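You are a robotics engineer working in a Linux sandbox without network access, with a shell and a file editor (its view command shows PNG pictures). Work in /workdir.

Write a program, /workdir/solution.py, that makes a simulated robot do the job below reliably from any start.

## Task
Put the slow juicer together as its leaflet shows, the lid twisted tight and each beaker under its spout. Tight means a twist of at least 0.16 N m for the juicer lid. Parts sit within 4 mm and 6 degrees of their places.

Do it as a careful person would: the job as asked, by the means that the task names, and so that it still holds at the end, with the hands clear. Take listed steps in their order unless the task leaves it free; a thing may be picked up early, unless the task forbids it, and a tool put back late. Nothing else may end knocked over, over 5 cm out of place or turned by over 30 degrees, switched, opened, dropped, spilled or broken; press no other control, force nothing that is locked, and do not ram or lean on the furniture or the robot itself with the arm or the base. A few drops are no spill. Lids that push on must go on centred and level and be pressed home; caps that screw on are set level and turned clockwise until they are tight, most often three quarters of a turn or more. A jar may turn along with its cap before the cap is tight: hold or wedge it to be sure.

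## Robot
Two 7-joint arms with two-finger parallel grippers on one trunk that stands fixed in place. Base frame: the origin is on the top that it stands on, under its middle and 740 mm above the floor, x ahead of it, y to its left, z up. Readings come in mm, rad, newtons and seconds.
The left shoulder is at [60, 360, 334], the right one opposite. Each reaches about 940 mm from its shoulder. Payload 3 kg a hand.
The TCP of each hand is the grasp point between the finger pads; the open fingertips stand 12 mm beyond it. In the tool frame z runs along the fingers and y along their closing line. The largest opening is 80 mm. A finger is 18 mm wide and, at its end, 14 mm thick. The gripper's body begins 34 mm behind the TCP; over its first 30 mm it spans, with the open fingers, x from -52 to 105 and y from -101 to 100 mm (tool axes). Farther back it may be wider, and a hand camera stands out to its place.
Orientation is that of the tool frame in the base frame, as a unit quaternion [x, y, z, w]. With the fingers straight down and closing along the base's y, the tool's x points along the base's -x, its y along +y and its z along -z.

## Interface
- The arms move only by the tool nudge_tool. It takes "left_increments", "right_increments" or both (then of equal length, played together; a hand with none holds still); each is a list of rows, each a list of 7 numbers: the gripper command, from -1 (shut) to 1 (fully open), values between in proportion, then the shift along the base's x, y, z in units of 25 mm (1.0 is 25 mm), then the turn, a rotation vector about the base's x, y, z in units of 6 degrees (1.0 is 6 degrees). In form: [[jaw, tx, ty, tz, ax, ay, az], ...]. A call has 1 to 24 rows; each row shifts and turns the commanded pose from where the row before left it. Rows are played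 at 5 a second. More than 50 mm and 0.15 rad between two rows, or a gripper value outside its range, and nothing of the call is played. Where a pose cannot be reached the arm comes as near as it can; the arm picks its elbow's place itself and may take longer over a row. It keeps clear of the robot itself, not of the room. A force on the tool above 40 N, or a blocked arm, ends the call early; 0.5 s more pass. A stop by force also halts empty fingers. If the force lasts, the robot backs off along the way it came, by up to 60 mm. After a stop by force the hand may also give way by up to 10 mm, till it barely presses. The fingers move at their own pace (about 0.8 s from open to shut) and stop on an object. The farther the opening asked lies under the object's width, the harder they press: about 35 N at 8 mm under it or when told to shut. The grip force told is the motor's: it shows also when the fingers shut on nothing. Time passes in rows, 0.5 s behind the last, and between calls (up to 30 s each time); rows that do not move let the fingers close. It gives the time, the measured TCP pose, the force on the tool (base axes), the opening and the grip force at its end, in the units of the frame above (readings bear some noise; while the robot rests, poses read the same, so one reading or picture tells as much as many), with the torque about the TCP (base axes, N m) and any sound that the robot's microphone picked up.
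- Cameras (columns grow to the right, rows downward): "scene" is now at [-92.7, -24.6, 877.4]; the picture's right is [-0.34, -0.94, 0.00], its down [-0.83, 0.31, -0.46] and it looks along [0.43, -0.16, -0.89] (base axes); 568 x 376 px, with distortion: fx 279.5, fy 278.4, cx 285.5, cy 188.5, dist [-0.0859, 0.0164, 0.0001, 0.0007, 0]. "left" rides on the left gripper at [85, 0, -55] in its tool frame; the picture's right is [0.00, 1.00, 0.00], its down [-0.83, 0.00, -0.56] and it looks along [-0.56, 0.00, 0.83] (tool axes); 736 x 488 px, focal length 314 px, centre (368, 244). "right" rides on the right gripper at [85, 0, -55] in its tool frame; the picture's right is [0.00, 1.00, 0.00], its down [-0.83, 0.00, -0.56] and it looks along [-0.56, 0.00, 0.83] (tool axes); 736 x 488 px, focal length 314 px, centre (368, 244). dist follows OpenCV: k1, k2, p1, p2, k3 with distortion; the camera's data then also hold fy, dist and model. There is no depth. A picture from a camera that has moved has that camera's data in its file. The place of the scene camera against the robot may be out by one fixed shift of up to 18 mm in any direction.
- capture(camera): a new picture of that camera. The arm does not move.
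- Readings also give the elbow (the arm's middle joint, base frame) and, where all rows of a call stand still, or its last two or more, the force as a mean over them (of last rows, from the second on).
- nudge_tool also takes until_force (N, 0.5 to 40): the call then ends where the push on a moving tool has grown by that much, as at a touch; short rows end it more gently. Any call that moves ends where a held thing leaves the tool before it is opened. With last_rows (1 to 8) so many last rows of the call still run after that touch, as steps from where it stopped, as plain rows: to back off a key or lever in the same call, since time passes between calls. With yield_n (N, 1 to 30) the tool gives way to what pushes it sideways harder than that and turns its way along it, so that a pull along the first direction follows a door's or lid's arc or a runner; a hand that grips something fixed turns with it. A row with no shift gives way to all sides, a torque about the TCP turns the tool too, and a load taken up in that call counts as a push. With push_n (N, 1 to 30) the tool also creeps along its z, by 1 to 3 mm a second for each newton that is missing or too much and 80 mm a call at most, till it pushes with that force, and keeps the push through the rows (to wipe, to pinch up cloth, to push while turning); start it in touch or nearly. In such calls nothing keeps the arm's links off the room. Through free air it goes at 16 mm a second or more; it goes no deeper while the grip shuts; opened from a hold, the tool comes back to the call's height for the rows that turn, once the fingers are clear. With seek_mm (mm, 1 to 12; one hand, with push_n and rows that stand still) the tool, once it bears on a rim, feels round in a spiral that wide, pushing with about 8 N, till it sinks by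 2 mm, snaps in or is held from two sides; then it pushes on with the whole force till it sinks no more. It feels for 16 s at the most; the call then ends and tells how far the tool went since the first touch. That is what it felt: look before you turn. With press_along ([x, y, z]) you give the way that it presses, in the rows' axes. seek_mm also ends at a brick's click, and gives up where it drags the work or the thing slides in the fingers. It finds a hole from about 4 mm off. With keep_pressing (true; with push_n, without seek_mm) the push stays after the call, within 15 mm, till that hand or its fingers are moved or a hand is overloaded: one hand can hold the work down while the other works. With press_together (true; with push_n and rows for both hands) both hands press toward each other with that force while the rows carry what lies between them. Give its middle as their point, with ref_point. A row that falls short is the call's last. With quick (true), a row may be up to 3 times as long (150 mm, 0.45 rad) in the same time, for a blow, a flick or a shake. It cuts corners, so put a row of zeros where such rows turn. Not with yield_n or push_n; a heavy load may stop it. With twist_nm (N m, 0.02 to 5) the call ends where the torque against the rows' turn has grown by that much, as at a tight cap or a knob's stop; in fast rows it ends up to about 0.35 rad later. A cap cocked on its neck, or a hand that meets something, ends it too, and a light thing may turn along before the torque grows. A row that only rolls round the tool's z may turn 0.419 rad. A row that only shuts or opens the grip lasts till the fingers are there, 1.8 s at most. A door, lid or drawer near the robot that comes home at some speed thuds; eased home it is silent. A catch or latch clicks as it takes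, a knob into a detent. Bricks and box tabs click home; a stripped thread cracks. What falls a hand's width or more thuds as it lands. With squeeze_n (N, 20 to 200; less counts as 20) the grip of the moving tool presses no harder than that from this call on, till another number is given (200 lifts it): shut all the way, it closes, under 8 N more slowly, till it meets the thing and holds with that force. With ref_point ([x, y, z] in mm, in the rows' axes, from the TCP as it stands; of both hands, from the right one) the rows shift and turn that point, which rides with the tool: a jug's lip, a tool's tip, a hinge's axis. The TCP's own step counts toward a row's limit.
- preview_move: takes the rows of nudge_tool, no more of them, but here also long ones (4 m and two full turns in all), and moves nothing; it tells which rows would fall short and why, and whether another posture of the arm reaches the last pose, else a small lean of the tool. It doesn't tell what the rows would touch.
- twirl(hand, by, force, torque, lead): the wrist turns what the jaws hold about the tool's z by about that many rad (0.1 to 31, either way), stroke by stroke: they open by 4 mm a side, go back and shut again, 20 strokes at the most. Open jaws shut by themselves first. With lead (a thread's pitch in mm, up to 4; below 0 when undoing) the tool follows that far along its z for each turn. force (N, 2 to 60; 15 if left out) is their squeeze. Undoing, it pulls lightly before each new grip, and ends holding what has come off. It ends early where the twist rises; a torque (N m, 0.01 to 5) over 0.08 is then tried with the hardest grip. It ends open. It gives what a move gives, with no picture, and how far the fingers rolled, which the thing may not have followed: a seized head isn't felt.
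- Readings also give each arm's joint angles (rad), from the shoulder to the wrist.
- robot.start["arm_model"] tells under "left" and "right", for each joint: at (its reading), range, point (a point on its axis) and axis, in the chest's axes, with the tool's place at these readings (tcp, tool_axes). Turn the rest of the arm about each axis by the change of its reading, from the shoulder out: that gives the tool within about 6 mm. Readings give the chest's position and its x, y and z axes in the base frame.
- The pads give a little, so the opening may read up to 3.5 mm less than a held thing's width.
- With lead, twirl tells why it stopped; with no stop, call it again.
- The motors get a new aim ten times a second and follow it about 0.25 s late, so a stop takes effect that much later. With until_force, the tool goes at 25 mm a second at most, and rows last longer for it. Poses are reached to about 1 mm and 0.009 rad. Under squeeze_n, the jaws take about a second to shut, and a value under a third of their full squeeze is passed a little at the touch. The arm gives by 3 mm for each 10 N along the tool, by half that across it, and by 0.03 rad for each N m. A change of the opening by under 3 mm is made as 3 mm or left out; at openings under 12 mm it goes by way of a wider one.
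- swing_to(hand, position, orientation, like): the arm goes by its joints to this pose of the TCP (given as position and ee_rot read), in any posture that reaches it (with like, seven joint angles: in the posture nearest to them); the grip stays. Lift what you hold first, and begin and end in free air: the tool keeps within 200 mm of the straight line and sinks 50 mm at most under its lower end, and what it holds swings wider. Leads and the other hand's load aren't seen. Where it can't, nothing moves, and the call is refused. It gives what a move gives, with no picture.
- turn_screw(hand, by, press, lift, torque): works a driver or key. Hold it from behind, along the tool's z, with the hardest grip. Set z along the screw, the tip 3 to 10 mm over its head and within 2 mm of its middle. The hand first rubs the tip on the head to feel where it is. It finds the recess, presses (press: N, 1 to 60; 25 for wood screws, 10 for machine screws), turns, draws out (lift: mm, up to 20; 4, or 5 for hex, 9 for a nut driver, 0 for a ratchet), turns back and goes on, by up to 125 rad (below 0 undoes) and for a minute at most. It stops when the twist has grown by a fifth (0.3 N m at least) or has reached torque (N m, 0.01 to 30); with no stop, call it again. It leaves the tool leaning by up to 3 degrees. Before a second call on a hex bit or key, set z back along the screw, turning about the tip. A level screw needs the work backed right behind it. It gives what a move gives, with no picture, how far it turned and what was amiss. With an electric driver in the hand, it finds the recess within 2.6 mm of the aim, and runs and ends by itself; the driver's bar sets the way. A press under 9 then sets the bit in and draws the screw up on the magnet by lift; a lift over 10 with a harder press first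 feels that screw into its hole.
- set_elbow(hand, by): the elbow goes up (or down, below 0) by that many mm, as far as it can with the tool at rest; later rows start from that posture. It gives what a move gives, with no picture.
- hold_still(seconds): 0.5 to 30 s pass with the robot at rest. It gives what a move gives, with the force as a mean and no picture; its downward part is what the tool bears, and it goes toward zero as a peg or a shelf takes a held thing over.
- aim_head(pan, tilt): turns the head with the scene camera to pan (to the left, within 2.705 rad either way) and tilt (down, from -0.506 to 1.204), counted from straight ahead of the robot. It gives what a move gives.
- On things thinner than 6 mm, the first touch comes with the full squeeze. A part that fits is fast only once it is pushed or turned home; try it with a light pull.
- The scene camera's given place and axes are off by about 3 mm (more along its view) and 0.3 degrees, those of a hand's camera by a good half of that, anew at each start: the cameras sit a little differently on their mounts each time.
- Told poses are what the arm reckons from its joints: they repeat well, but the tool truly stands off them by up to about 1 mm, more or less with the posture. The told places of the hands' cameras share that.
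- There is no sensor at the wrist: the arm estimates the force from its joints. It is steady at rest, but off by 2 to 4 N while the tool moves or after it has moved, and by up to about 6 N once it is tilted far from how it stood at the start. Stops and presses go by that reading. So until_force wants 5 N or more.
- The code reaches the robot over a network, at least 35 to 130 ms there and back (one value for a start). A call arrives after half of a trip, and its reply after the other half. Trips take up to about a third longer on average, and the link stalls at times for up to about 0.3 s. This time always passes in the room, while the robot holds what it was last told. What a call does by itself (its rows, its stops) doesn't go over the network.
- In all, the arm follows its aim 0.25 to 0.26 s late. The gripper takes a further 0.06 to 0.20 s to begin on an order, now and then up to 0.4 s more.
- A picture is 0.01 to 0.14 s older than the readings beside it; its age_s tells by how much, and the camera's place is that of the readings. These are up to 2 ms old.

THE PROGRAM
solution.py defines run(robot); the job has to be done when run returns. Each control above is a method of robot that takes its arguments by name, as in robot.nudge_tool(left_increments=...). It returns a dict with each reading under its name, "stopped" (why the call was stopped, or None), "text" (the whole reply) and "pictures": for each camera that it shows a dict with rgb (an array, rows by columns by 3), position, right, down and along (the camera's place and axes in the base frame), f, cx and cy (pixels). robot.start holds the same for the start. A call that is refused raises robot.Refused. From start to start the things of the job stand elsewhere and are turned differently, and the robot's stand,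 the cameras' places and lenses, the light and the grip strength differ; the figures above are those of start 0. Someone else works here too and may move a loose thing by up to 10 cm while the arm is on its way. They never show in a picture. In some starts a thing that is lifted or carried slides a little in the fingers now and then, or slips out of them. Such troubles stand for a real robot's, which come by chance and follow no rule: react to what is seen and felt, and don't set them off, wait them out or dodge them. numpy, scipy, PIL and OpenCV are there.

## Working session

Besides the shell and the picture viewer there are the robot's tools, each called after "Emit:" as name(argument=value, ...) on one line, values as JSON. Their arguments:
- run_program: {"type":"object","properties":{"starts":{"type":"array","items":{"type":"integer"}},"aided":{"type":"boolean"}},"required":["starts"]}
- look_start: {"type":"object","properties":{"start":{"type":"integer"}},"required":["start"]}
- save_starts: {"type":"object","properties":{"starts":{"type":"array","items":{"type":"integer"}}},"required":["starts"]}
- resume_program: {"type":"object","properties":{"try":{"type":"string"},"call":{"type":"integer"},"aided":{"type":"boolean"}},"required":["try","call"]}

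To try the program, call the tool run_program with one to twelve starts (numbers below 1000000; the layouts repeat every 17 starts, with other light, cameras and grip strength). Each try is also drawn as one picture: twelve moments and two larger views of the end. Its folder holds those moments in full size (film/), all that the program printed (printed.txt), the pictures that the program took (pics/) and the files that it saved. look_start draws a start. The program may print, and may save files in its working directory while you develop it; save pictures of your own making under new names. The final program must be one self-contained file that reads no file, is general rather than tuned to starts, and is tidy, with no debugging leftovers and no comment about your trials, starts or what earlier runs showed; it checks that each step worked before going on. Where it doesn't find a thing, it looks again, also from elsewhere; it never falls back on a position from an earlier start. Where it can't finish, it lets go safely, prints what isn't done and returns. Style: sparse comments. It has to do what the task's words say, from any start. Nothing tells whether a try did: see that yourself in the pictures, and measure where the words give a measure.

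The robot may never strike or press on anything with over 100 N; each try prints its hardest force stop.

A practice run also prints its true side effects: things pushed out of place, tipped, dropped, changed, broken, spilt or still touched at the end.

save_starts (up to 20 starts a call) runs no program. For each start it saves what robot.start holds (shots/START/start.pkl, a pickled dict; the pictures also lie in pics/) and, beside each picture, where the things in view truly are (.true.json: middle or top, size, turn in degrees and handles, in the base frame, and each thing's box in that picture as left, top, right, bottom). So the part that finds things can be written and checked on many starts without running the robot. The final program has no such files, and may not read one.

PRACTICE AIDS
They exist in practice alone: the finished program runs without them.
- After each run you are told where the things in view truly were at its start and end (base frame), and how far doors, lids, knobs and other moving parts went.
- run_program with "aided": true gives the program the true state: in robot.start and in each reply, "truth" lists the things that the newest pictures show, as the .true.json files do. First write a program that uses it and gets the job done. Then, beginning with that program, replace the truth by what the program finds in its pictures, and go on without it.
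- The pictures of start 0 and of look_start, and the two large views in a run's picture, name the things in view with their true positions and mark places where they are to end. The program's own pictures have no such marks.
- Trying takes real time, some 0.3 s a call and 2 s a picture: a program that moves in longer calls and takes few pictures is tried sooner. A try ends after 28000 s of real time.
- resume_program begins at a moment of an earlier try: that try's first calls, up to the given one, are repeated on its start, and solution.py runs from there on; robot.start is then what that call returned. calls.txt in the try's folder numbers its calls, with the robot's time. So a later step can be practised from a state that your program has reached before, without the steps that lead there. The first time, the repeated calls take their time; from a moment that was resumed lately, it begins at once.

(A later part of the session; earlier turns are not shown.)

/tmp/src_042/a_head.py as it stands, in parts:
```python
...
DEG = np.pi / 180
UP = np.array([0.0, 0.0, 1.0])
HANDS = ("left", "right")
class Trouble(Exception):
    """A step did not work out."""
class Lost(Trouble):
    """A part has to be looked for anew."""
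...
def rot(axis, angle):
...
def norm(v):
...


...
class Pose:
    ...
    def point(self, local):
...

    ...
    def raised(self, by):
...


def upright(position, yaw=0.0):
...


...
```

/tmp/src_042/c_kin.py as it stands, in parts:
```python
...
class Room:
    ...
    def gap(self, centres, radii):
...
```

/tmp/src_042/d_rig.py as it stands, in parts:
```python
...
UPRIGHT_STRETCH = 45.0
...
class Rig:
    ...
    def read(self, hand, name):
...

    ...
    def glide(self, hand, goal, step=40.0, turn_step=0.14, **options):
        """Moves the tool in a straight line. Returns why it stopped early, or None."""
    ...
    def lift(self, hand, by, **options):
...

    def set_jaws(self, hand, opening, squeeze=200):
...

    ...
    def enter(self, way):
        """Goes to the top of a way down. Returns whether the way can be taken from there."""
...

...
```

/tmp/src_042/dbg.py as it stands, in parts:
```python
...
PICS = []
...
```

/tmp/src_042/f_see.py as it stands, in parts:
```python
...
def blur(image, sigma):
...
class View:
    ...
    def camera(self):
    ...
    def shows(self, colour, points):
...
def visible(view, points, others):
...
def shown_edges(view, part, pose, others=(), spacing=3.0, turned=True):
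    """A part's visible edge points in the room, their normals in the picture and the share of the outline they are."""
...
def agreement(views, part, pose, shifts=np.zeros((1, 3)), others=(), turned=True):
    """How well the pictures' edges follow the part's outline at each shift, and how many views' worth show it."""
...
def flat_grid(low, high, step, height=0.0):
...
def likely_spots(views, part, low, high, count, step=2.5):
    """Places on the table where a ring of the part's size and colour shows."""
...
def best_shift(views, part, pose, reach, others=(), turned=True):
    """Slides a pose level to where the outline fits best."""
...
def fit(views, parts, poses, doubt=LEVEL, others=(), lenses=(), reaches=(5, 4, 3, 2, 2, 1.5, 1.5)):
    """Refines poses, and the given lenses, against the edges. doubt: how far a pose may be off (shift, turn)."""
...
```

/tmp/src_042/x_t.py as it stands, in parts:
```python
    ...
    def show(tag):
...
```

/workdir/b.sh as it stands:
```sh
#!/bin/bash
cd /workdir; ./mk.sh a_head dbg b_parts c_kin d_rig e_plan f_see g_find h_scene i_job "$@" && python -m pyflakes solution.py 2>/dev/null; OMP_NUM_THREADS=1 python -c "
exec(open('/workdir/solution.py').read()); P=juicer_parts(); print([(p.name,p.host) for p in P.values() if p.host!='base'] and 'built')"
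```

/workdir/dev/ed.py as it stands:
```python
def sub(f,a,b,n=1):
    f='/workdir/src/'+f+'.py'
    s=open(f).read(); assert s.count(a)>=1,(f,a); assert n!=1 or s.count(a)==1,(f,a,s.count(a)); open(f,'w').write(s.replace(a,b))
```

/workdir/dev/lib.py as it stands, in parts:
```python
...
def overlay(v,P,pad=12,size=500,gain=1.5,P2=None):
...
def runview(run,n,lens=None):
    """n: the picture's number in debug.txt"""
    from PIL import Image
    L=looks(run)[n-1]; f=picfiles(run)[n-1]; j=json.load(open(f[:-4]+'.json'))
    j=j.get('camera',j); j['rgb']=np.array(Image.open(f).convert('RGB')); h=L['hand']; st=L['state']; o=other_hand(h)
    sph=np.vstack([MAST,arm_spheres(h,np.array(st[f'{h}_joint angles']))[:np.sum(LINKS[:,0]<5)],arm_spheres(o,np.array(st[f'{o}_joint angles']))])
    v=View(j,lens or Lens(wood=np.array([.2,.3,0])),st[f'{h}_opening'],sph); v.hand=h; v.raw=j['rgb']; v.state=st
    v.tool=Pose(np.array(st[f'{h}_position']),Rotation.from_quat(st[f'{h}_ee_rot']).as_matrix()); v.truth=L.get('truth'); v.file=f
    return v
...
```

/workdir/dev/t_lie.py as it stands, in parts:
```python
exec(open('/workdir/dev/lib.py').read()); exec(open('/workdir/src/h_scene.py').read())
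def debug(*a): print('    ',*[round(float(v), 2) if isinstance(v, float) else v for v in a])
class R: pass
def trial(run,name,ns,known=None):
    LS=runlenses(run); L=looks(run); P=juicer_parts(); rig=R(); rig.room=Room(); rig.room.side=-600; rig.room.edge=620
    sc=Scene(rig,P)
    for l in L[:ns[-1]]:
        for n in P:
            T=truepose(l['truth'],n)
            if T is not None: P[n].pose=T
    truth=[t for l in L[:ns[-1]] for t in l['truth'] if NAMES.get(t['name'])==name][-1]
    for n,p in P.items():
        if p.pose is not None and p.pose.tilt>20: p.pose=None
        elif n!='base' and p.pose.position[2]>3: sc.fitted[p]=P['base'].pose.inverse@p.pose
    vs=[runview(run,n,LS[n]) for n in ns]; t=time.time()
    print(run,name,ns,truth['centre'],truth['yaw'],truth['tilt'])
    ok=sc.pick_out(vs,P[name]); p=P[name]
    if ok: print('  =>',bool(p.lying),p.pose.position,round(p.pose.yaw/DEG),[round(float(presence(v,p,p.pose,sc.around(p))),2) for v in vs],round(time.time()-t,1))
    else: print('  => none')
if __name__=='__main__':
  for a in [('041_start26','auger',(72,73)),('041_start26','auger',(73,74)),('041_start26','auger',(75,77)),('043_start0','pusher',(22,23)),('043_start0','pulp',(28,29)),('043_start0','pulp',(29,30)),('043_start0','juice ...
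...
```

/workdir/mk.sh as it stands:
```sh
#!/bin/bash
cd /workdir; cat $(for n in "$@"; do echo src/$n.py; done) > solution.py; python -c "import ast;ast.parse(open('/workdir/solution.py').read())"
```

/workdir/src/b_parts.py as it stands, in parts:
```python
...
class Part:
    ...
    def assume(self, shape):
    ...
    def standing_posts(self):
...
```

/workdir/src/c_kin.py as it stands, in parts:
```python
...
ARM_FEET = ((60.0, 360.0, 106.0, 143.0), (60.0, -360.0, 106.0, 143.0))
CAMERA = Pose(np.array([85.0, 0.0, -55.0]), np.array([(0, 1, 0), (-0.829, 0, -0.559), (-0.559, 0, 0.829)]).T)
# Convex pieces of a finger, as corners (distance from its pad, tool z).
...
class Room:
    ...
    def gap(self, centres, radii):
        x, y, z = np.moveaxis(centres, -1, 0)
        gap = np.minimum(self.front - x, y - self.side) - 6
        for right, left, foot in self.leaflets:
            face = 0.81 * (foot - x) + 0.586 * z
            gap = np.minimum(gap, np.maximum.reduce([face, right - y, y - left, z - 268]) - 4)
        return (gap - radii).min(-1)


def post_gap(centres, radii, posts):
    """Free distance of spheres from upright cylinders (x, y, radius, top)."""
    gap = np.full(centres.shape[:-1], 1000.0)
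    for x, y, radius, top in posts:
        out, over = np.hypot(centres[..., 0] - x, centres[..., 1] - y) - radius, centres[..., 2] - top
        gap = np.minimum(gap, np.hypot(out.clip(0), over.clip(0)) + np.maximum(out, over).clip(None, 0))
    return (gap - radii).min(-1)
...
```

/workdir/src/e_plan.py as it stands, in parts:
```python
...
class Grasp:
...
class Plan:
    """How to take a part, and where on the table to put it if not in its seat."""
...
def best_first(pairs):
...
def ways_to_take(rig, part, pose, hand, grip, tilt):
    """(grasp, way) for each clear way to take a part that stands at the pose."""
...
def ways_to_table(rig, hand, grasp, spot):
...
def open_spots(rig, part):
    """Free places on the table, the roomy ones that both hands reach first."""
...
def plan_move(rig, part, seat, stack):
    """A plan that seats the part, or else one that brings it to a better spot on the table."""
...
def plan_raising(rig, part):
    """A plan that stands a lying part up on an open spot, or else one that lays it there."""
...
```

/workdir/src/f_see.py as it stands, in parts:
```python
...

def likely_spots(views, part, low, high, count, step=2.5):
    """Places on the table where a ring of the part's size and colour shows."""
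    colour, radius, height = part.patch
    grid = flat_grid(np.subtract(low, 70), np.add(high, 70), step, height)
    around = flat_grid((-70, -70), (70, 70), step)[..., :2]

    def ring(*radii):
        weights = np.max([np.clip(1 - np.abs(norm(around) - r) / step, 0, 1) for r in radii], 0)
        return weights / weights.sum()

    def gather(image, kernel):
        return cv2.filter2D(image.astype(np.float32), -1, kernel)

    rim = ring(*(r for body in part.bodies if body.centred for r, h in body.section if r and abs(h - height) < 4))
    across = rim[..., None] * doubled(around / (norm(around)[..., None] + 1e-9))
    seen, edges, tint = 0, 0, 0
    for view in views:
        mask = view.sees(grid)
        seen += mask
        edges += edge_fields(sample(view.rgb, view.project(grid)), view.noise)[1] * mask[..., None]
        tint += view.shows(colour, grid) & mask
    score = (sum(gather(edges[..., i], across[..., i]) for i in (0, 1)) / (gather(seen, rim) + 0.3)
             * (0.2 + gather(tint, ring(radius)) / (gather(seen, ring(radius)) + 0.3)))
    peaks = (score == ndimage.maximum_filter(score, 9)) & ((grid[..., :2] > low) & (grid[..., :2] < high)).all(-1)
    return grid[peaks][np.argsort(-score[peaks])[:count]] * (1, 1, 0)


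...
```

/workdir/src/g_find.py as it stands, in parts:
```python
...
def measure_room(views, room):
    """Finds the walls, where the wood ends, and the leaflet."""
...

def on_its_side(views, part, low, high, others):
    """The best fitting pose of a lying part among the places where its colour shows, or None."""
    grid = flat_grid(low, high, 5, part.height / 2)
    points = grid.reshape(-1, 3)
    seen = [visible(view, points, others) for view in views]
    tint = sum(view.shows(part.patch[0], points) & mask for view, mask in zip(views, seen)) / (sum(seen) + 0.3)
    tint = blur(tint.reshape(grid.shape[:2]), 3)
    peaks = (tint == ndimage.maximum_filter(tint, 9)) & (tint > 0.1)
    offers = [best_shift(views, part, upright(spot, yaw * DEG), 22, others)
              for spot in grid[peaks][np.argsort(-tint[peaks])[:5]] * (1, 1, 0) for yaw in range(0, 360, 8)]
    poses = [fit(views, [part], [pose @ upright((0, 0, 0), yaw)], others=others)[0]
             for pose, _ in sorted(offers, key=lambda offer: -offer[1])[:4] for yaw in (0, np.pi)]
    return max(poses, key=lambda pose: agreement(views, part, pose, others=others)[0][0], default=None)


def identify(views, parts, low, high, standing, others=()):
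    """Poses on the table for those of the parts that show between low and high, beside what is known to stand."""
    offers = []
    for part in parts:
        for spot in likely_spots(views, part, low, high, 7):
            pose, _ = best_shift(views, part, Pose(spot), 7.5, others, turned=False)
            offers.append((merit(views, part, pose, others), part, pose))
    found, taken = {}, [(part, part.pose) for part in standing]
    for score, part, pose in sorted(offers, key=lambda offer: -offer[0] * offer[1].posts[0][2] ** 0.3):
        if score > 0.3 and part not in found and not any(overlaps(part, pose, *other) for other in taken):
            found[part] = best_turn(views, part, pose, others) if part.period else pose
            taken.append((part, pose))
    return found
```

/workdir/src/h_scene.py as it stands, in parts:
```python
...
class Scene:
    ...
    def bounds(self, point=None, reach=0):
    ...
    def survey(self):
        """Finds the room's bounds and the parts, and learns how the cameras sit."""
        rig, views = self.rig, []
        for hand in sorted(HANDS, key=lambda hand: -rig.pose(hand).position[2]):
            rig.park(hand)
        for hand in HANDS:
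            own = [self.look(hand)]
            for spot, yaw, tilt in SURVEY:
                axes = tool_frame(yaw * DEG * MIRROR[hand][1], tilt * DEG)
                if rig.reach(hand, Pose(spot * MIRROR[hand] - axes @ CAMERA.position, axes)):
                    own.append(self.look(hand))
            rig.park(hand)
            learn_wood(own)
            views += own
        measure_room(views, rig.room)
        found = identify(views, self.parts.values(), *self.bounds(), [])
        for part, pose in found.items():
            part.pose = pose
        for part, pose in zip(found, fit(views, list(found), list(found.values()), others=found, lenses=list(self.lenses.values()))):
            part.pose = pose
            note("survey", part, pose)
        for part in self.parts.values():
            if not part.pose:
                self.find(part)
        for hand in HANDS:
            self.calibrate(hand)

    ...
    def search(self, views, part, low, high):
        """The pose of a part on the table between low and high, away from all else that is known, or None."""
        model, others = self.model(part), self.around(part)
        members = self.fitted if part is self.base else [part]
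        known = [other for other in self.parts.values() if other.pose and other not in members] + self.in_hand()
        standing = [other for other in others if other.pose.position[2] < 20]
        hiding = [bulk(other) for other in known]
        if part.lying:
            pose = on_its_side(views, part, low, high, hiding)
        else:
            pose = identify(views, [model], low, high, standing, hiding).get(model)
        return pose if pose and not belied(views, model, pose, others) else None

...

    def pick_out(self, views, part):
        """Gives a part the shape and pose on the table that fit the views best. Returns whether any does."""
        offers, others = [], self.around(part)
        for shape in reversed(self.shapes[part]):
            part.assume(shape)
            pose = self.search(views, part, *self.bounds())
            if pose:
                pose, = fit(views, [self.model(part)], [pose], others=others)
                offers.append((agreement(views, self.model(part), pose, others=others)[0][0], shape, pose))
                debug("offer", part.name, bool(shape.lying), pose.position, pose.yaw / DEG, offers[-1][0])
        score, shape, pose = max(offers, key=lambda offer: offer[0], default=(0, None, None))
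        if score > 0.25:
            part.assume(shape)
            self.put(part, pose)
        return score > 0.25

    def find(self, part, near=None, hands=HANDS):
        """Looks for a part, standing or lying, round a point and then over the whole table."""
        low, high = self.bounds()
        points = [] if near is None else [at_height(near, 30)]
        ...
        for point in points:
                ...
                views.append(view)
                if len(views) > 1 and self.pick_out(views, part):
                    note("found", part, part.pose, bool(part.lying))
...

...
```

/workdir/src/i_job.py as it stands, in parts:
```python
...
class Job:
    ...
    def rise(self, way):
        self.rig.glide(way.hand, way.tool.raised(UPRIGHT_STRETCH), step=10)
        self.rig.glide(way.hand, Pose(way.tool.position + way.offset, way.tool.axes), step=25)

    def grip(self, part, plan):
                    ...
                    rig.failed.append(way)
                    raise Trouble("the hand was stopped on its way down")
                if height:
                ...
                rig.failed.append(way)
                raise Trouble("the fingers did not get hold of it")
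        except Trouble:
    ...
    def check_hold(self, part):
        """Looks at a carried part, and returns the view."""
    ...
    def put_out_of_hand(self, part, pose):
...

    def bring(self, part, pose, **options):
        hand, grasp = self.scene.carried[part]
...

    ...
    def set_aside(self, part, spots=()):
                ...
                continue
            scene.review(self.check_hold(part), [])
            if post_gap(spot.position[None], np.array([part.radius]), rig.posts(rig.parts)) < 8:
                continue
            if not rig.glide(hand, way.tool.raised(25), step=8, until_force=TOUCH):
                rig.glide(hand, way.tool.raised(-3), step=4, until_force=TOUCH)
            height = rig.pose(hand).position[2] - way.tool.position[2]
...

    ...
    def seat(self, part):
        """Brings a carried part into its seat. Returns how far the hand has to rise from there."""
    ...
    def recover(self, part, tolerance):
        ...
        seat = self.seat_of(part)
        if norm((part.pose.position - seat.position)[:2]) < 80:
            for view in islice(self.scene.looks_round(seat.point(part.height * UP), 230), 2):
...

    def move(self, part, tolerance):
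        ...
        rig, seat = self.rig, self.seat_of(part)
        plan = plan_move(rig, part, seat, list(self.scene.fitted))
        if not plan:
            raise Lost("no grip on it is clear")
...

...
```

```bash
cd /workdir && python - <<'E'
exec(open('/workdir/dev/ed.py').read())
sub('c_kin','''        return (gap - radii).min(-1)


def post_gap''','''        return (gap - radii).min(-1)

    def has_place(self, points):
        """Where on the table a part's middle can be."""
        spots, none = points[..., None, :] * (1, 1, 0), np.zeros(1)
        return (self.gap(spots, none) > 0) & (post_gap(spots + UP, none, ROBOT_FEET) > 0)


def post_gap''')
sub('c_kin','''CAMERA = Pose''','''ROBOT_FEET = ((60.0, 360.0, 90.0, 143.0), (60.0, -360.0, 90.0, 143.0), (0.0, 0.0, 62.0, 100.0))
CAMERA = Pose''')
sub('f_see','def likely_spots(views, part, low, high, count, step=2.5):','def likely_spots(views, part, room, low, high, count, step=2.5):')
sub('f_see','''    peaks = (score == ndimage.maximum_filter(score, 9)) & ((grid[..., :2] > low) & (grid[..., :2] < high)).all(-1)
''','''    inside = ((grid[..., :2] > low) & (grid[..., :2] < high)).all(-1) & room.has_place(grid)
    peaks = (score == ndimage.maximum_filter(score, 9)) & inside
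''')
sub('g_find','def identify(views, parts, low, high, standing, others=()):','def identify(views, parts, room, low, high, standing, others=()):')
sub('g_find','likely_spots(views, part, low, high, 7)','likely_spots(views, part, room, low, high, 7)')
sub('h_scene','identify(views, self.parts.values(), *self.bounds(), [])','identify(views, self.parts.values(), rig.room, *self.bounds(), [])')
sub('h_scene','identify(views, [model], low, high, standing, hiding)','identify(views, [model], self.rig.room, low, high, standing, hiding)')
sub('h_scene','on_its_side(views, part, low, high, hiding)','on_its_side(views, part, self.rig.room, low, high, hiding)')
s=open('/workdir/src/g_find.py').read()
a=s.index('def on_its_side'); b=s.index('def identify')
s=s[:a]+'''def on_its_side(views, part, room, low, high, others):
    """The best fitting pose of a lying part where its colour shows and nothing else stands, or None."""
    def tint(points):
        seen = [visible(view, points, others) for view in views]
        return sum(view.shows(part.patch[0], points) & mask for view, mask in zip(views, seen)) / (sum(seen) + 0.3)

    def plausible(pose):
        axis = pose.point(part.lying.point(np.outer(np.linspace(0.1, 0.9, 12), part.height * UP)))
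        posts = [post for other in others for post in other.standing_posts()]
        debug("lying", pose.position, pose.yaw / DEG, tint(axis).mean(), post_gap(axis, np.zeros(1), posts), agreement(views, part, pose, others=others))
        return tint(axis).mean() > 0.3 and post_gap(axis, np.zeros(1), posts) > 0 and room.has_place(axis).all()

    grid = flat_grid(low, high, 5, part.height / 2)
    score = blur(tint(grid.reshape(-1, 3)).reshape(grid.shape[:2]) * room.has_place(grid), 3)
    peaks = (score == ndimage.maximum_filter(score, 9)) & (score > 0.1)
    poses = []
    for spot in grid[peaks][np.argsort(-score[peaks])[:5]] * (1, 1, 0):
        pose, _ = max((best_shift(views, part, upright(spot, yaw * DEG), 22, others) for yaw in range(0, 360, 8)),
                      key=lambda found: found[1])
        poses += [fit(views, [part], [pose @ upright((0, 0, 0), yaw)], others=others)[0] for yaw in (0, np.pi)]
    return max(filter(plausible, poses), key=lambda pose: agreement(views, part, pose, others=others)[0][0], default=None)


'''+s[b:]
open('/workdir/src/g_find.py','w').write(s)
s=open('/workdir/dev/t_lie.py').read()
s=s.replace("rig.room.side=-600; rig.room.edge=620","measure_room([runview(run,n,LS[n]) for n in range(1,11)],rig.room)")
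s=s.replace("def debug(*a): print(","def debug(*a):\n  if a[0]!='lying' or a[-1][0][0]>.2: print(")
open('/workdir/dev/t_lie.py','w').write(s)
E
python dev/t_lie.py
```

```text
041_start26 auger (72, 73) [257.0, -319.0, 26.0] 52.0 83
     lying [ 258.2 -318.8   -0. ] -33.22 0.69 27.95 (array([0.4]), np.float64(2.0))
     offer auger True [ 258.2 -318.8   -0. ] -33.28 0.37
  => True [ 258.2 -318.8   -0. ] -33 [0.37, 0.4] 1.2
041_start26 auger (73, 74) [257.0, -319.0, 26.0] 52.0 83
     lying [ 258.7 -318.6   -0. ] -32.6 0.72 27.54 (array([0.4]), np.float64(2.0))
     lying [ 259.2 -317.6   -0. ] 147.92 0.65 26.45 (array([0.2]), np.float64(2.0))
     offer auger True [ 258.7 -318.6   -0. ] -32.66 0.4
  => True [ 258.7 -318.6   -0. ] -33 [0.4, 0.44] 1.3
041_start26 auger (75, 77) [257.0, -319.0, 26.0] 52.0 83
     lying [ 256.8 -318.6    0. ] -31.08 0.87 28.6 (array([0.4]), np.float64(2.0))
     offer auger True [ 257.2 -318.2    0. ] -31.23 0.36
  => True [ 257.2 -318.2    0. ] -31 [0.29, 0.46] 1.7
043_start0 pusher (22, 23) [214.0, -100.0, 23.0] 104.0 83
     lying [ 214.6 -100.    -0. ] -164.26 0.87 58.32 (array([0.5]), np.float64(2.0))
     offer pusher True [ 214.6 -100.    -0. ] -164.21 0.49
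  => True [ 214.6 -100.    -0. ] -164 [0.57, 0.45] 2.2
043_start0 pulp (28, 29) [272.0, 281.0, 29.0] 67.0 88
     lying [357.5 -57.6  -0. ] 0.12 0.87 17.31 (array([0.3]), np.float64(1.9375))
     lying [271.  281.8   0. ] -26.79 0.87 49.02 (array([0.6]), np.float64(2.0))
     lying [272.2 281.7  -0. ] 155.63 0.87 64.18 (array([0.8]), np.float64(2.0))
     lying [-63.1 186.7   0. ] -88.12 0.0 207.27 (array([0.3]), np.float64(1.0))
     lying [-63.1 170.4   0. ] -88.63 0.0 210.48 (array([0.3]), np.float64(1.0))
     lying [-63.  175.8  -0. ] -89.23 0.0 208.67 (array([0.2]), np.float64(1.0))
     offer pulp True [272.2 281.7  -0. ] 155.63 0.78
  => True [272.2 281.7  -0. ] 156 [0.76, 0.88] 2.9
043_start0 pulp (29, 30) [272.0, 281.0, 29.0] 67.0 88
     lying [273.  281.1  -0. ] 155.59 0.87 64.87 (array([0.8]), np.float64(2.0))
     lying [271.4 281.6   0. ] -27.83 0.87 49.72 (array([0.5]), np.float64(2.0))
     lying [342.9 -58.3  -0. ] -174.73 0.8 17.31 (array([0.3]), np.float64(1.52))
     lying [342.6 -58.4  -0. ] 3.7 0.84 17.61 (array([0.2]), np.float64(1.2777777777777777))
     lying [-62.9 177.3  -0. ] -89.4 0.0 208.18 (array([0.3]), np.float64(1.0))
     lying [ 195.  -214.3    0. ] -7.87 0.26 -7.51 (array([0.4]), np.float64(0.8777777777777778))
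     lying [ 196.3 -214.3    0. ] 174.3 0.51 -5.71 (array([0.2]), np.float64(0.8070175438596491))
     lying [ 726.2 -216.9    0. ] -41.48 0.38 229.92 (array([0.3]), np.float64(0.6875))
     lying [ 726.2 -217.     0. ] 141.13 0.19 227.46 (array([0.2]), np.float64(0.7311827956989247))
     offer pulp True [273.  281.1  -0. ] 155.61 0.77
     offer pulp False [ 649.8 -157.2    0. ] -0.0 0.28
  => True [273.  281.1  -0. ] 156 [0.89, 0.73] 2.6
043_start0 juice (34, 35) [256.0, -10.0, 29.0] 80.0 88
     lying [699.3 349.8  -0. ] -143.87 0.32 321.92 (array([0.2]), np.float64(1.0))
     lying [263.6 353.7  -0. ] -6.3 0.62 82.46 (array([0.2]), np.float64(2.0))
     offer juice True [699.2 349.5  -0. ] -143.55 0.23
  => none
043_start0 juice (35, 36) [256.0, -10.0, 29.0] 80.0 88
     lying [257.   -9.8   0. ] 168.9 0.87 53.17 (array([0.3]), np.float64(2.0))
     lying [256.3  -9.   -0. ] -10.66 0.87 68.23 (array([0.2]), np.float64(2.0))
     offer juice True [256.9 -10.2   0. ] 169.63 0.3
     offer juice False [267.4 -12.4  -0. ] -0.0 0.2
  => True [256.9 -10.2   0. ] 170 [0.31, 0.32] 4.4
043_start5 pusher (24, 25) [546.0, -150.0, 23.0] -71.0 83
     lying [ 546.  -151.1    0. ] 46.01 0.72 111.1 (array([0.3]), np.float64(2.0))
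     offer pusher True [ 546.1 -151.1    0. ] 45.98 0.3
  => True [ 546.1 -151.1    0. ] 46 [0.26, 0.36] 1.8
043_start5 pulp (30, 31) [484.0, -221.0, 40.0] 40.0 0
     lying [ 503.7 -217.3    0. ] 145.58 0.58 113.5 (array([0.3]), np.float64(2.0))
     lying [ 502.1 -217.4    0. ] -36.08 0.87 94.58 (array([0.2]), np.float64(2.0))
     lying [262.5  -2.1   0. ] 80.46 0.51 11.3 (array([0.4]), np.float64(0.515625))
     lying [262.2  -3.5   0. ] -101.16 0.26 2.87 (array([0.3]), np.float64(0.449438202247191))
     lying [ 40.9 -36.    0. ] -121.02 0.13 94.74 (array([0.2]), np.float64(0.9777777777777777))
     lying [466.6 196.4  -0. ] -113.2 0.06 4.36 (array([0.4]), np.float64(1.202247191011236))
     lying [465.  195.9  -0. ] 67.47 0.33 3.31 (array([0.3]), np.float64(1.171875))
     offer pulp True [263.    0.2   0. ] 80.5 0.33
     offer pulp False [ 484.4 -222.    -0. ] 0.0 0.61
  => False [ 484.4 -222.    -0. ] 0 [0.66, 0.62] 2.8
043_start5 juice (36, 37) [408.0, -77.0, 29.0] -56.0 88
     lying [408.8 -78.3   0. ] -138.29 0.87 53.14 (array([0.4]), np.float64(2.0))
     lying [407.6 -79.1   0. ] 43.82 0.87 59.57 (array([0.3]), np.float64(2.0))
     lying [582.3 559.7   0. ] -13.8 0.64 158.79 (array([0.3]), np.float64(0.777027027027027))
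     lying [586.  557.9   0. ] 166.0 0.77 170.63 (array([0.2]), np.float64(0.7905405405405406))
     offer juice True [408.8 -78.3   0. ] -138.36 0.35
  => True [408.8 -78.3   0. ] -138 [0.34, 0.4] 3.2
043_start0 juice (28, 29) [476.0, 270.0, 38.0] -67.0 0
     lying [ 658.6 -161.    -0. ] -42.01 0.87 198.67 (array([0.2]), np.float64(1.6013513513513513))
     lying [ -19.9 -289.2   -0. ] 0.79 0.77 128.24 (array([0.3]), np.float64(0.4594594594594595))
     lying [ -18.1 -289.8   -0. ] -179.18 0.77 110.32 (array([0.3]), np.float64(0.44594594594594594))
     offer juice True [ -17.9 -287.    -0. ] 2.02 0.28
     offer juice False [475.4 270.5   0. ] -0.0 0.3
  => False [475.4 270.5   0. ] 0 [0.27, 0.37] 4.6
043_start5 auger (24, 25) [683.0, 47.0, 37.0] 108.0 0
     lying [675.1  50.9  -0. ] 50.87 0.76 111.14 (array([0.2]), np.float64(2.0))
     lying [473.7 319.9   0. ] 137.43 0.0 -4.65 (array([0.2]), np.float64(0.4897959183673469))
     lying [ 546.7 -179.9   -0. ] 132.11 0.11 130.55 (array([0.3]), np.float64(2.0))
     lying [447.5 169.9  -0. ] 113.58 0.11 0.68 (array([0.3]), np.float64(1.6240188383045526))
     lying [538.8 -13.4   0. ] -127.03 0.07 15.19 (array([0.3]), np.float64(2.0))
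     offer auger False [682.2  46.6  -0. ] -0.0 0.54
  => False [682.2  46.6  -0. ] 0 [0.53, 0.61] 2.6
043_start0 auger (28, 29) [106.0, -511.0, 37.0] 147.0 0
     lying [ 234.1 -234.4   -0. ] 176.85 0.19 11.68 (array([0.3]), np.float64(0.8392857142857143))
     lying [231.5 -76.9   0. ] -82.83 0.07 75.86 (array([0.3]), np.float64(1.9591836734693877))
     lying [222.4 -80.7   0. ] -80.89 0.11 84.37 (array([0.2]), np.float64(1.9))
     lying [122.6 -36.8   0. ] -113.3 0.13 18.61 (array([0.5]), np.float64(1.0))
     lying [68.2 -1.4 -0. ] 111.16 0.0 28.12 (array([0.2]), np.float64(0.3333333333333333))
  => none
043_start5 pulp (24, 25) [256.0, 574.0, 40.0] 10.0 0
     lying [241.4 -53.9  -0. ] -178.46 0.77 17.91 (array([0.4]), np.float64(1.0))
     lying [238.6 -54.1   0. ] 4.59 0.77 17.31 (array([0.3]), np.float64(1.0))
     lying [426.5 201.6  -0. ] -55.12 0.07 4.21 (array([0.3]), np.float64(1.50561797752809))
     lying [427.  203.4   0. ] 124.7 0.4 3.31 (array([0.2]), np.float64(1.484375))
     lying [ 53.5 -15.8  -0. ] 64.66 0.06 92.27 (array([0.2]), np.float64(0.8666666666666667))
     lying [680.6  38.7  -0. ] -3.59 0.07 -19.39 (array([0.2]), np.float64(1.7165178571428572))
     lying [439.5  15.8  -0. ] 0.11 0.04 -23.54 (array([0.4]), np.float64(1.6647940074906367))
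     lying [440.4  17.8  -0. ] -179.09 0.22 -17.77 (array([0.3]), np.float64(1.5471938775510203))
     offer pulp True [241.4 -54.   -0. ] -178.56 0.35
  => True [241.4 -54.   -0. ] -179 [0.0, 0.39] 2.6
```

```bash
cd /workdir && python - <<'E'
exec(open('/workdir/dev/ed.py').read())
sub('g_find','''        posts = [post for other in others for post in other.standing_posts()]
        debug("lying", pose.position, pose.yaw / DEG, tint(axis).mean(), post_gap(axis, np.zeros(1), posts), agreement(views, part, pose, others=others))
        return tint(axis).mean() > 0.3 and post_gap(axis, np.zeros(1), posts) > 0 and room.has_place(axis).all()
''','''        posts = [post for other in others for post in other.standing_posts()]
        debug("lying", pose.position, pose.yaw / DEG, tint(axis).mean(), post_gap(axis, np.zeros(1), posts), agreement(views, part, pose, others=others))
        return (tint(axis).mean() > 0.4 and agreement(views, part, pose, others=others)[1] > 0.45 * len(views)
                and post_gap(axis * (1, 1, 0), np.zeros(1), posts) > 2 and room.has_place(axis).all())
''')
sub('g_find','''    score = blur(tint(grid.reshape(-1, 3)).reshape(grid.shape[:2]) * room.has_place(grid), 3)
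    peaks = (score == ndimage.maximum_filter(score, 9)) & (score > 0.1)
''','''    coloured = tint(grid.reshape(-1, 3)).reshape(grid.shape[:2])
    score = blur(coloured, 3) - blur(coloured, 9)
    peaks = (score == ndimage.maximum_filter(score, 9)) & (score > 0.1) & room.has_place(grid)
''')
sub('h_scene','def pick_out(self, views, part):','def pick_out(self, views, part, point):')
sub('h_scene','self.search(views, part, *self.bounds())','self.search(views, part, *self.bounds(point, 300))')
sub('h_scene','self.pick_out(views, part):','self.pick_out(views, part, point):')
s=open('/workdir/dev/t_lie.py').read()
s=s.replace("sc.pick_out(vs,P[name])","sc.pick_out(vs,P[name],vs[0].camera.point(400*np.array([0,-.24,.97])))").replace("a[-1][0][0]>.2","a[-1][0][0]>9")
s=s.replace("    else: print('  => none')","    else: print('  => none')\n    if ok and p.lying: IM.append(overlay(vs[0],shown_edges(vs[0],p,p.pose,spacing=5)[0],size=250))")
s=s.replace("class R: pass","class R: pass\nIM=[]")+"  from PIL import Image\n  while len(IM)%6: IM.append(IM[0]*0)\n  Image.fromarray(np.vstack([np.hstack(IM[i:i+6]) for i in range(0,len(IM),6)])).save('/tmp/show.png')\n"
open('/workdir/dev/t_lie.py','w').write(s)
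E
python dev/t_lie.py
```

```text
041_start26 auger (72, 73) [257.0, -319.0, 26.0] 52.0 83
     offer auger True [ 258.2 -318.8   -0. ] -33.29 0.37
  => True [ 258.2 -318.8   -0. ] -33 [0.37, 0.4] 0.8
041_start26 auger (73, 74) [257.0, -319.0, 26.0] 52.0 83
     offer auger True [ 258.7 -318.6   -0. ] -32.66 0.4
  => True [ 258.7 -318.6   -0. ] -33 [0.4, 0.44] 0.8
041_start26 auger (75, 77) [257.0, -319.0, 26.0] 52.0 83
     offer auger True [ 257.2 -318.2    0. ] -31.23 0.36
  => True [ 257.2 -318.2    0. ] -31 [0.29, 0.46] 0.7
043_start0 pusher (22, 23) [214.0, -100.0, 23.0] 104.0 83
     offer pusher True [ 214.6 -100.    -0. ] -164.21 0.49
  => True [ 214.6 -100.    -0. ] -164 [0.57, 0.45] 1.1
043_start0 pulp (28, 29) [272.0, 281.0, 29.0] 67.0 88
     offer pulp True [272.2 281.7  -0. ] 155.63 0.78
  => True [272.2 281.7  -0. ] 156 [0.76, 0.88] 3.3
043_start0 pulp (29, 30) [272.0, 281.0, 29.0] 67.0 88
     offer pulp True [273.  281.1  -0. ] 155.61 0.77
  => True [273.  281.1  -0. ] 156 [0.89, 0.73] 3.3
043_start0 juice (34, 35) [256.0, -10.0, 29.0] 80.0 88
     offer juice True [256.1 -10.1  -0. ] 170.69 0.31
  => True [256.1 -10.1  -0. ] 171 [0.36, 0.29] 4.9
043_start0 juice (35, 36) [256.0, -10.0, 29.0] 80.0 88
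     offer juice True [256.9 -10.2   0. ] 169.79 0.3
     offer juice False [267.3 -12.5  -0. ] 0.0 0.19
  => True [256.9 -10.2   0. ] 170 [0.31, 0.32] 4.6
043_start5 pusher (24, 25) [546.0, -150.0, 23.0] -71.0 83
     offer pusher True [ 546.1 -151.1    0. ] 45.98 0.3
  => True [ 546.1 -151.1    0. ] 46 [0.26, 0.36] 1.4
043_start5 pulp (30, 31) [484.0, -221.0, 40.0] 40.0 0
     offer pulp False [ 484.4 -222.    -0. ] 0.0 0.61
  => False [ 484.4 -222.    -0. ] 0 [0.66, 0.62] 2.9
043_start5 juice (36, 37) [408.0, -77.0, 29.0] -56.0 88
     offer juice True [408.8 -78.3   0. ] -138.36 0.35
  => True [408.8 -78.3   0. ] -138 [0.34, 0.4] 4.0
043_start0 juice (28, 29) [476.0, 270.0, 38.0] -67.0 0
     offer juice False [475.4 270.5   0. ] -0.0 0.3
  => False [475.4 270.5   0. ] 0 [0.27, 0.37] 5.5
043_start5 auger (24, 25) [683.0, 47.0, 37.0] 108.0 0
     offer auger False [682.2  46.6  -0. ] -0.0 0.54
  => False [682.2  46.6  -0. ] 0 [0.53, 0.61] 1.7
043_start0 auger (28, 29) [106.0, -511.0, 37.0] 147.0 0
  => none
043_start5 pulp (24, 25) [256.0, 574.0, 40.0] 10.0 0
  => none
```

View /tmp/show.png

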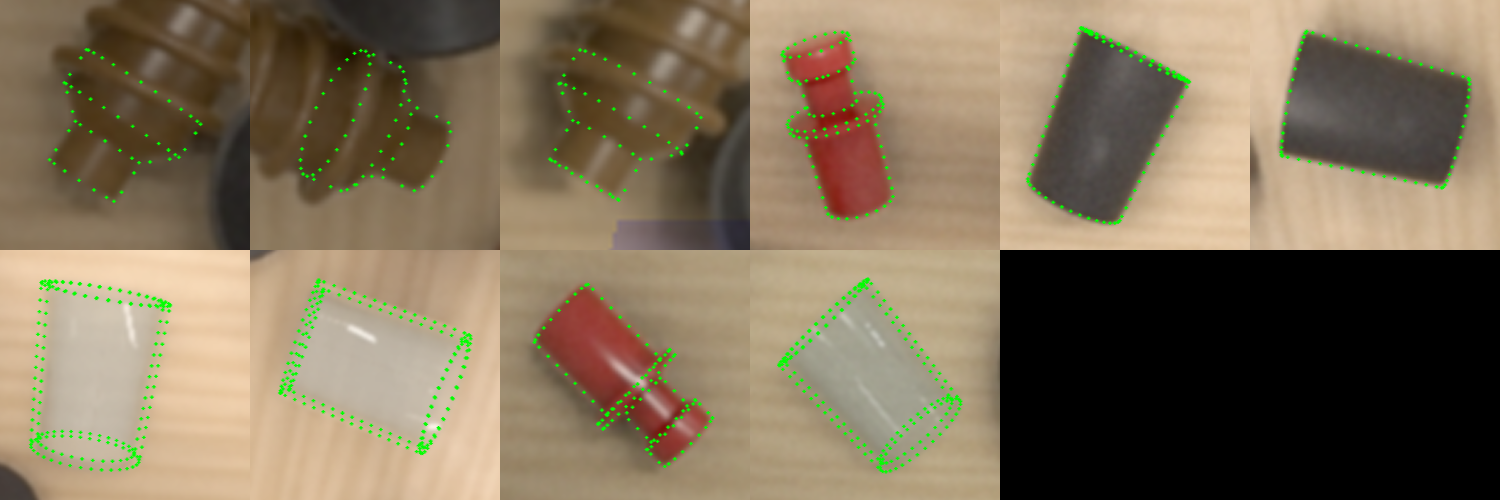

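```bash
cd /workdir && python - <<'E'
exec(open('/workdir/dev/ed.py').read())
sub('g_find','''        debug("lying", pose.position, pose.yaw / DEG, tint(axis).mean(), post_gap(axis, np.zeros(1), posts), agreement(views, part, pose, others=others))
''','')
sub('i_job','''        self.rig.glide(way.hand, way.tool.raised(UPRIGHT_STRETCH), step=10)
''','''        if self.rig.glide(way.hand, way.tool.raised(UPRIGHT_STRETCH), step=10):
            self.rig.glide(way.hand, way.tool.raised(UPRIGHT_STRETCH), step=10)
''')
sub('i_job','raise Trouble("the hand was stopped on its way down")','raise Lost("the hand was stopped on its way down")')
sub('i_job','raise Trouble("the fingers did not get hold of it")','raise Lost("the fingers did not get hold of it")')
sub('i_job','''        if norm((part.pose.position - seat.position)[:2]) < 80:''','''        if not part.lying and norm((part.pose.position - seat.position)[:2]) < 80:''')
sub('i_job','''        plan = plan_move(rig, part, seat, list(self.scene.fitted))
''','''        plan = plan_raising(rig, part) if part.lying else plan_move(rig, part, seat, list(self.scene.fitted))
''')
sub('i_job','''        self.check_hold(part)
        if plan.spot:
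''','''        self.check_hold(part)
        if plan.stands_it_up:
            self.regard_upright(part)
        if plan.spot:
''')
sub('i_job','''    def bring(self, part, pose, **options):''','''    def regard_upright(self, part):
        """Goes back to the own frame of a part that was taken lying, so that it is put down on its foot."""
        hand, grasp = self.scene.carried[part]
        self.scene.carried[part] = hand, Grasp(grasp.grip, part.lying.inverse @ grasp.tool)
        self.as_picked = Grasp(grasp.grip, part.lying.inverse @ self.as_picked.tool)
        part.assume(self.scene.shapes[part][0])

    def bring(self, part, pose, **options):''')
E
cat > src/x_t.py <<'E'


def topple(job, part, sign):
    rig, scene = job.rig, job.scene
    for _ in range(3):
        takes = best_first(p for tilt in (-15, -30, 0) for hand in HANDS for p in ways_to_take(rig, part, part.pose, hand, part.grips[0], tilt * DEG)[:1])
        grasp, take = takes[0]
        try:
            job.grip(part, Plan(grasp, take)); break
        except Trouble:
            pass
    job.rise(take)
    hand = take.hand
    spot = open_spots(rig, part)[sign % 4]
    ways = ways_to_table(rig, hand, grasp, Pose(spot))
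    there, way = ways[len(ways) // 4]
    rig.enter(way)
    rig.glide(hand, way.tool.raised(30), step=20)
    tool = rig.aim[hand]
    rig.glide(hand, Pose(tool.position, tool.axes @ rot(1, 60 * DEG)))
    rig.glide(hand, rig.aim[hand].raised(-22), step=8, until_force=6)
    rig.set_jaws(hand, 80)
    job.put_out_of_hand(part, upright(spot))
    rig.lift(hand, 150)
    debug('TOPPLED', part.name, len(PICS))


_install = Job.install


def install(job, part):
    if part.resting:
        try:
            topple(job, part, int(job.rig.state['time']))
        except Exception as e:
            debug('harness', part.name, repr(e))
    _install(job, part)


Job.install = install
E
./b.sh x_t
```

```text
built
```

Emit:
run_program(starts=[0], aided=true)

```text
start 0: the program ran to its end; ended at 1152 s after 764 calls; force stops 0; side effects: none; picture: runs/044_start0/film.png
truly, at the start (base frame, mm): juicer base middle [359.0, -185.0, 67.0], turned -90.0 degrees; juice beaker middle [476.0, 270.0, 38.0], turned -67.0 degrees; foam strainer middle [169.0, 264.0, 12.0], turned -3.0 degrees; pulp beaker middle [323.0, 280.0, 40.0], turned 107.0 degrees; shaft seal middle [107.0, -72.0, 5.0], turned 42.0 degrees; wiper cage middle [210.0, 137.0, 29.0], turned -166.0 degrees; sieve cone middle [165.0, -249.0, 35.0], turned -173.0 degrees; juicing bowl middle [383.0, 113.0, 25.0], turned -85.0 degrees; hopper middle [607.0, -465.0, 18.0], turned 50.0 degrees; juicer lid middle [437.0, -428.0, 46.0], turned 122.0 degrees; juicer leaflet middle [636.0, 85.0, 133.0], turned -90.0 degrees
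truly, at the end (base frame, mm): juicer base middle [359.0, -185.0, 67.0], turned -90.0 degrees; juice beaker middle [360.0, -287.0, 45.0], turned 113.0 degrees; foam strainer middle [360.0, -287.0, 79.0], turned -52.0 degrees; pulp beaker middle [360.0, -83.0, 47.0], turned 32.0 degrees; shaft seal middle [358.0, -185.0, 109.0], turned 61.0 degrees; wiper cage middle [359.0, -186.0, 133.0], turned 91.0 degrees; pusher middle [336.0, -773.0, 41.0], turned 142.0 degrees; sieve cone middle [357.0, -185.0, 139.0], turned -127.0 degrees; auger middle [359.0, -185.0, 151.0], turned 91.0 degrees; juicing bowl middle [366.0, -184.0, 125.0], turned -91.0 degrees; hopper middle [359.0, -184.0, 234.0], turned 128.0 degrees; juicer lid middle [358.0, -184.0, 186.0], turned 136.0 degrees
pulp: it has been moved
bowl: it slipped out of the fingers
auger: a swing of the right arm stopped (right hand): the held thing left the tool; the commanded pose is now the measured one
auger: it slipped out of the fingers
auger: something near it has been moved
auger: it slipped out of the fingers
pusher: no grip on it is clear
pusher: no grip on it is clear
pusher: no grip on it is clear
pusher: no grip on it is clear
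pusher: no grip on it is clear
pusher: no grip on it is clear
stopped: the pusher could not be put in its place
not in place: pusher
```

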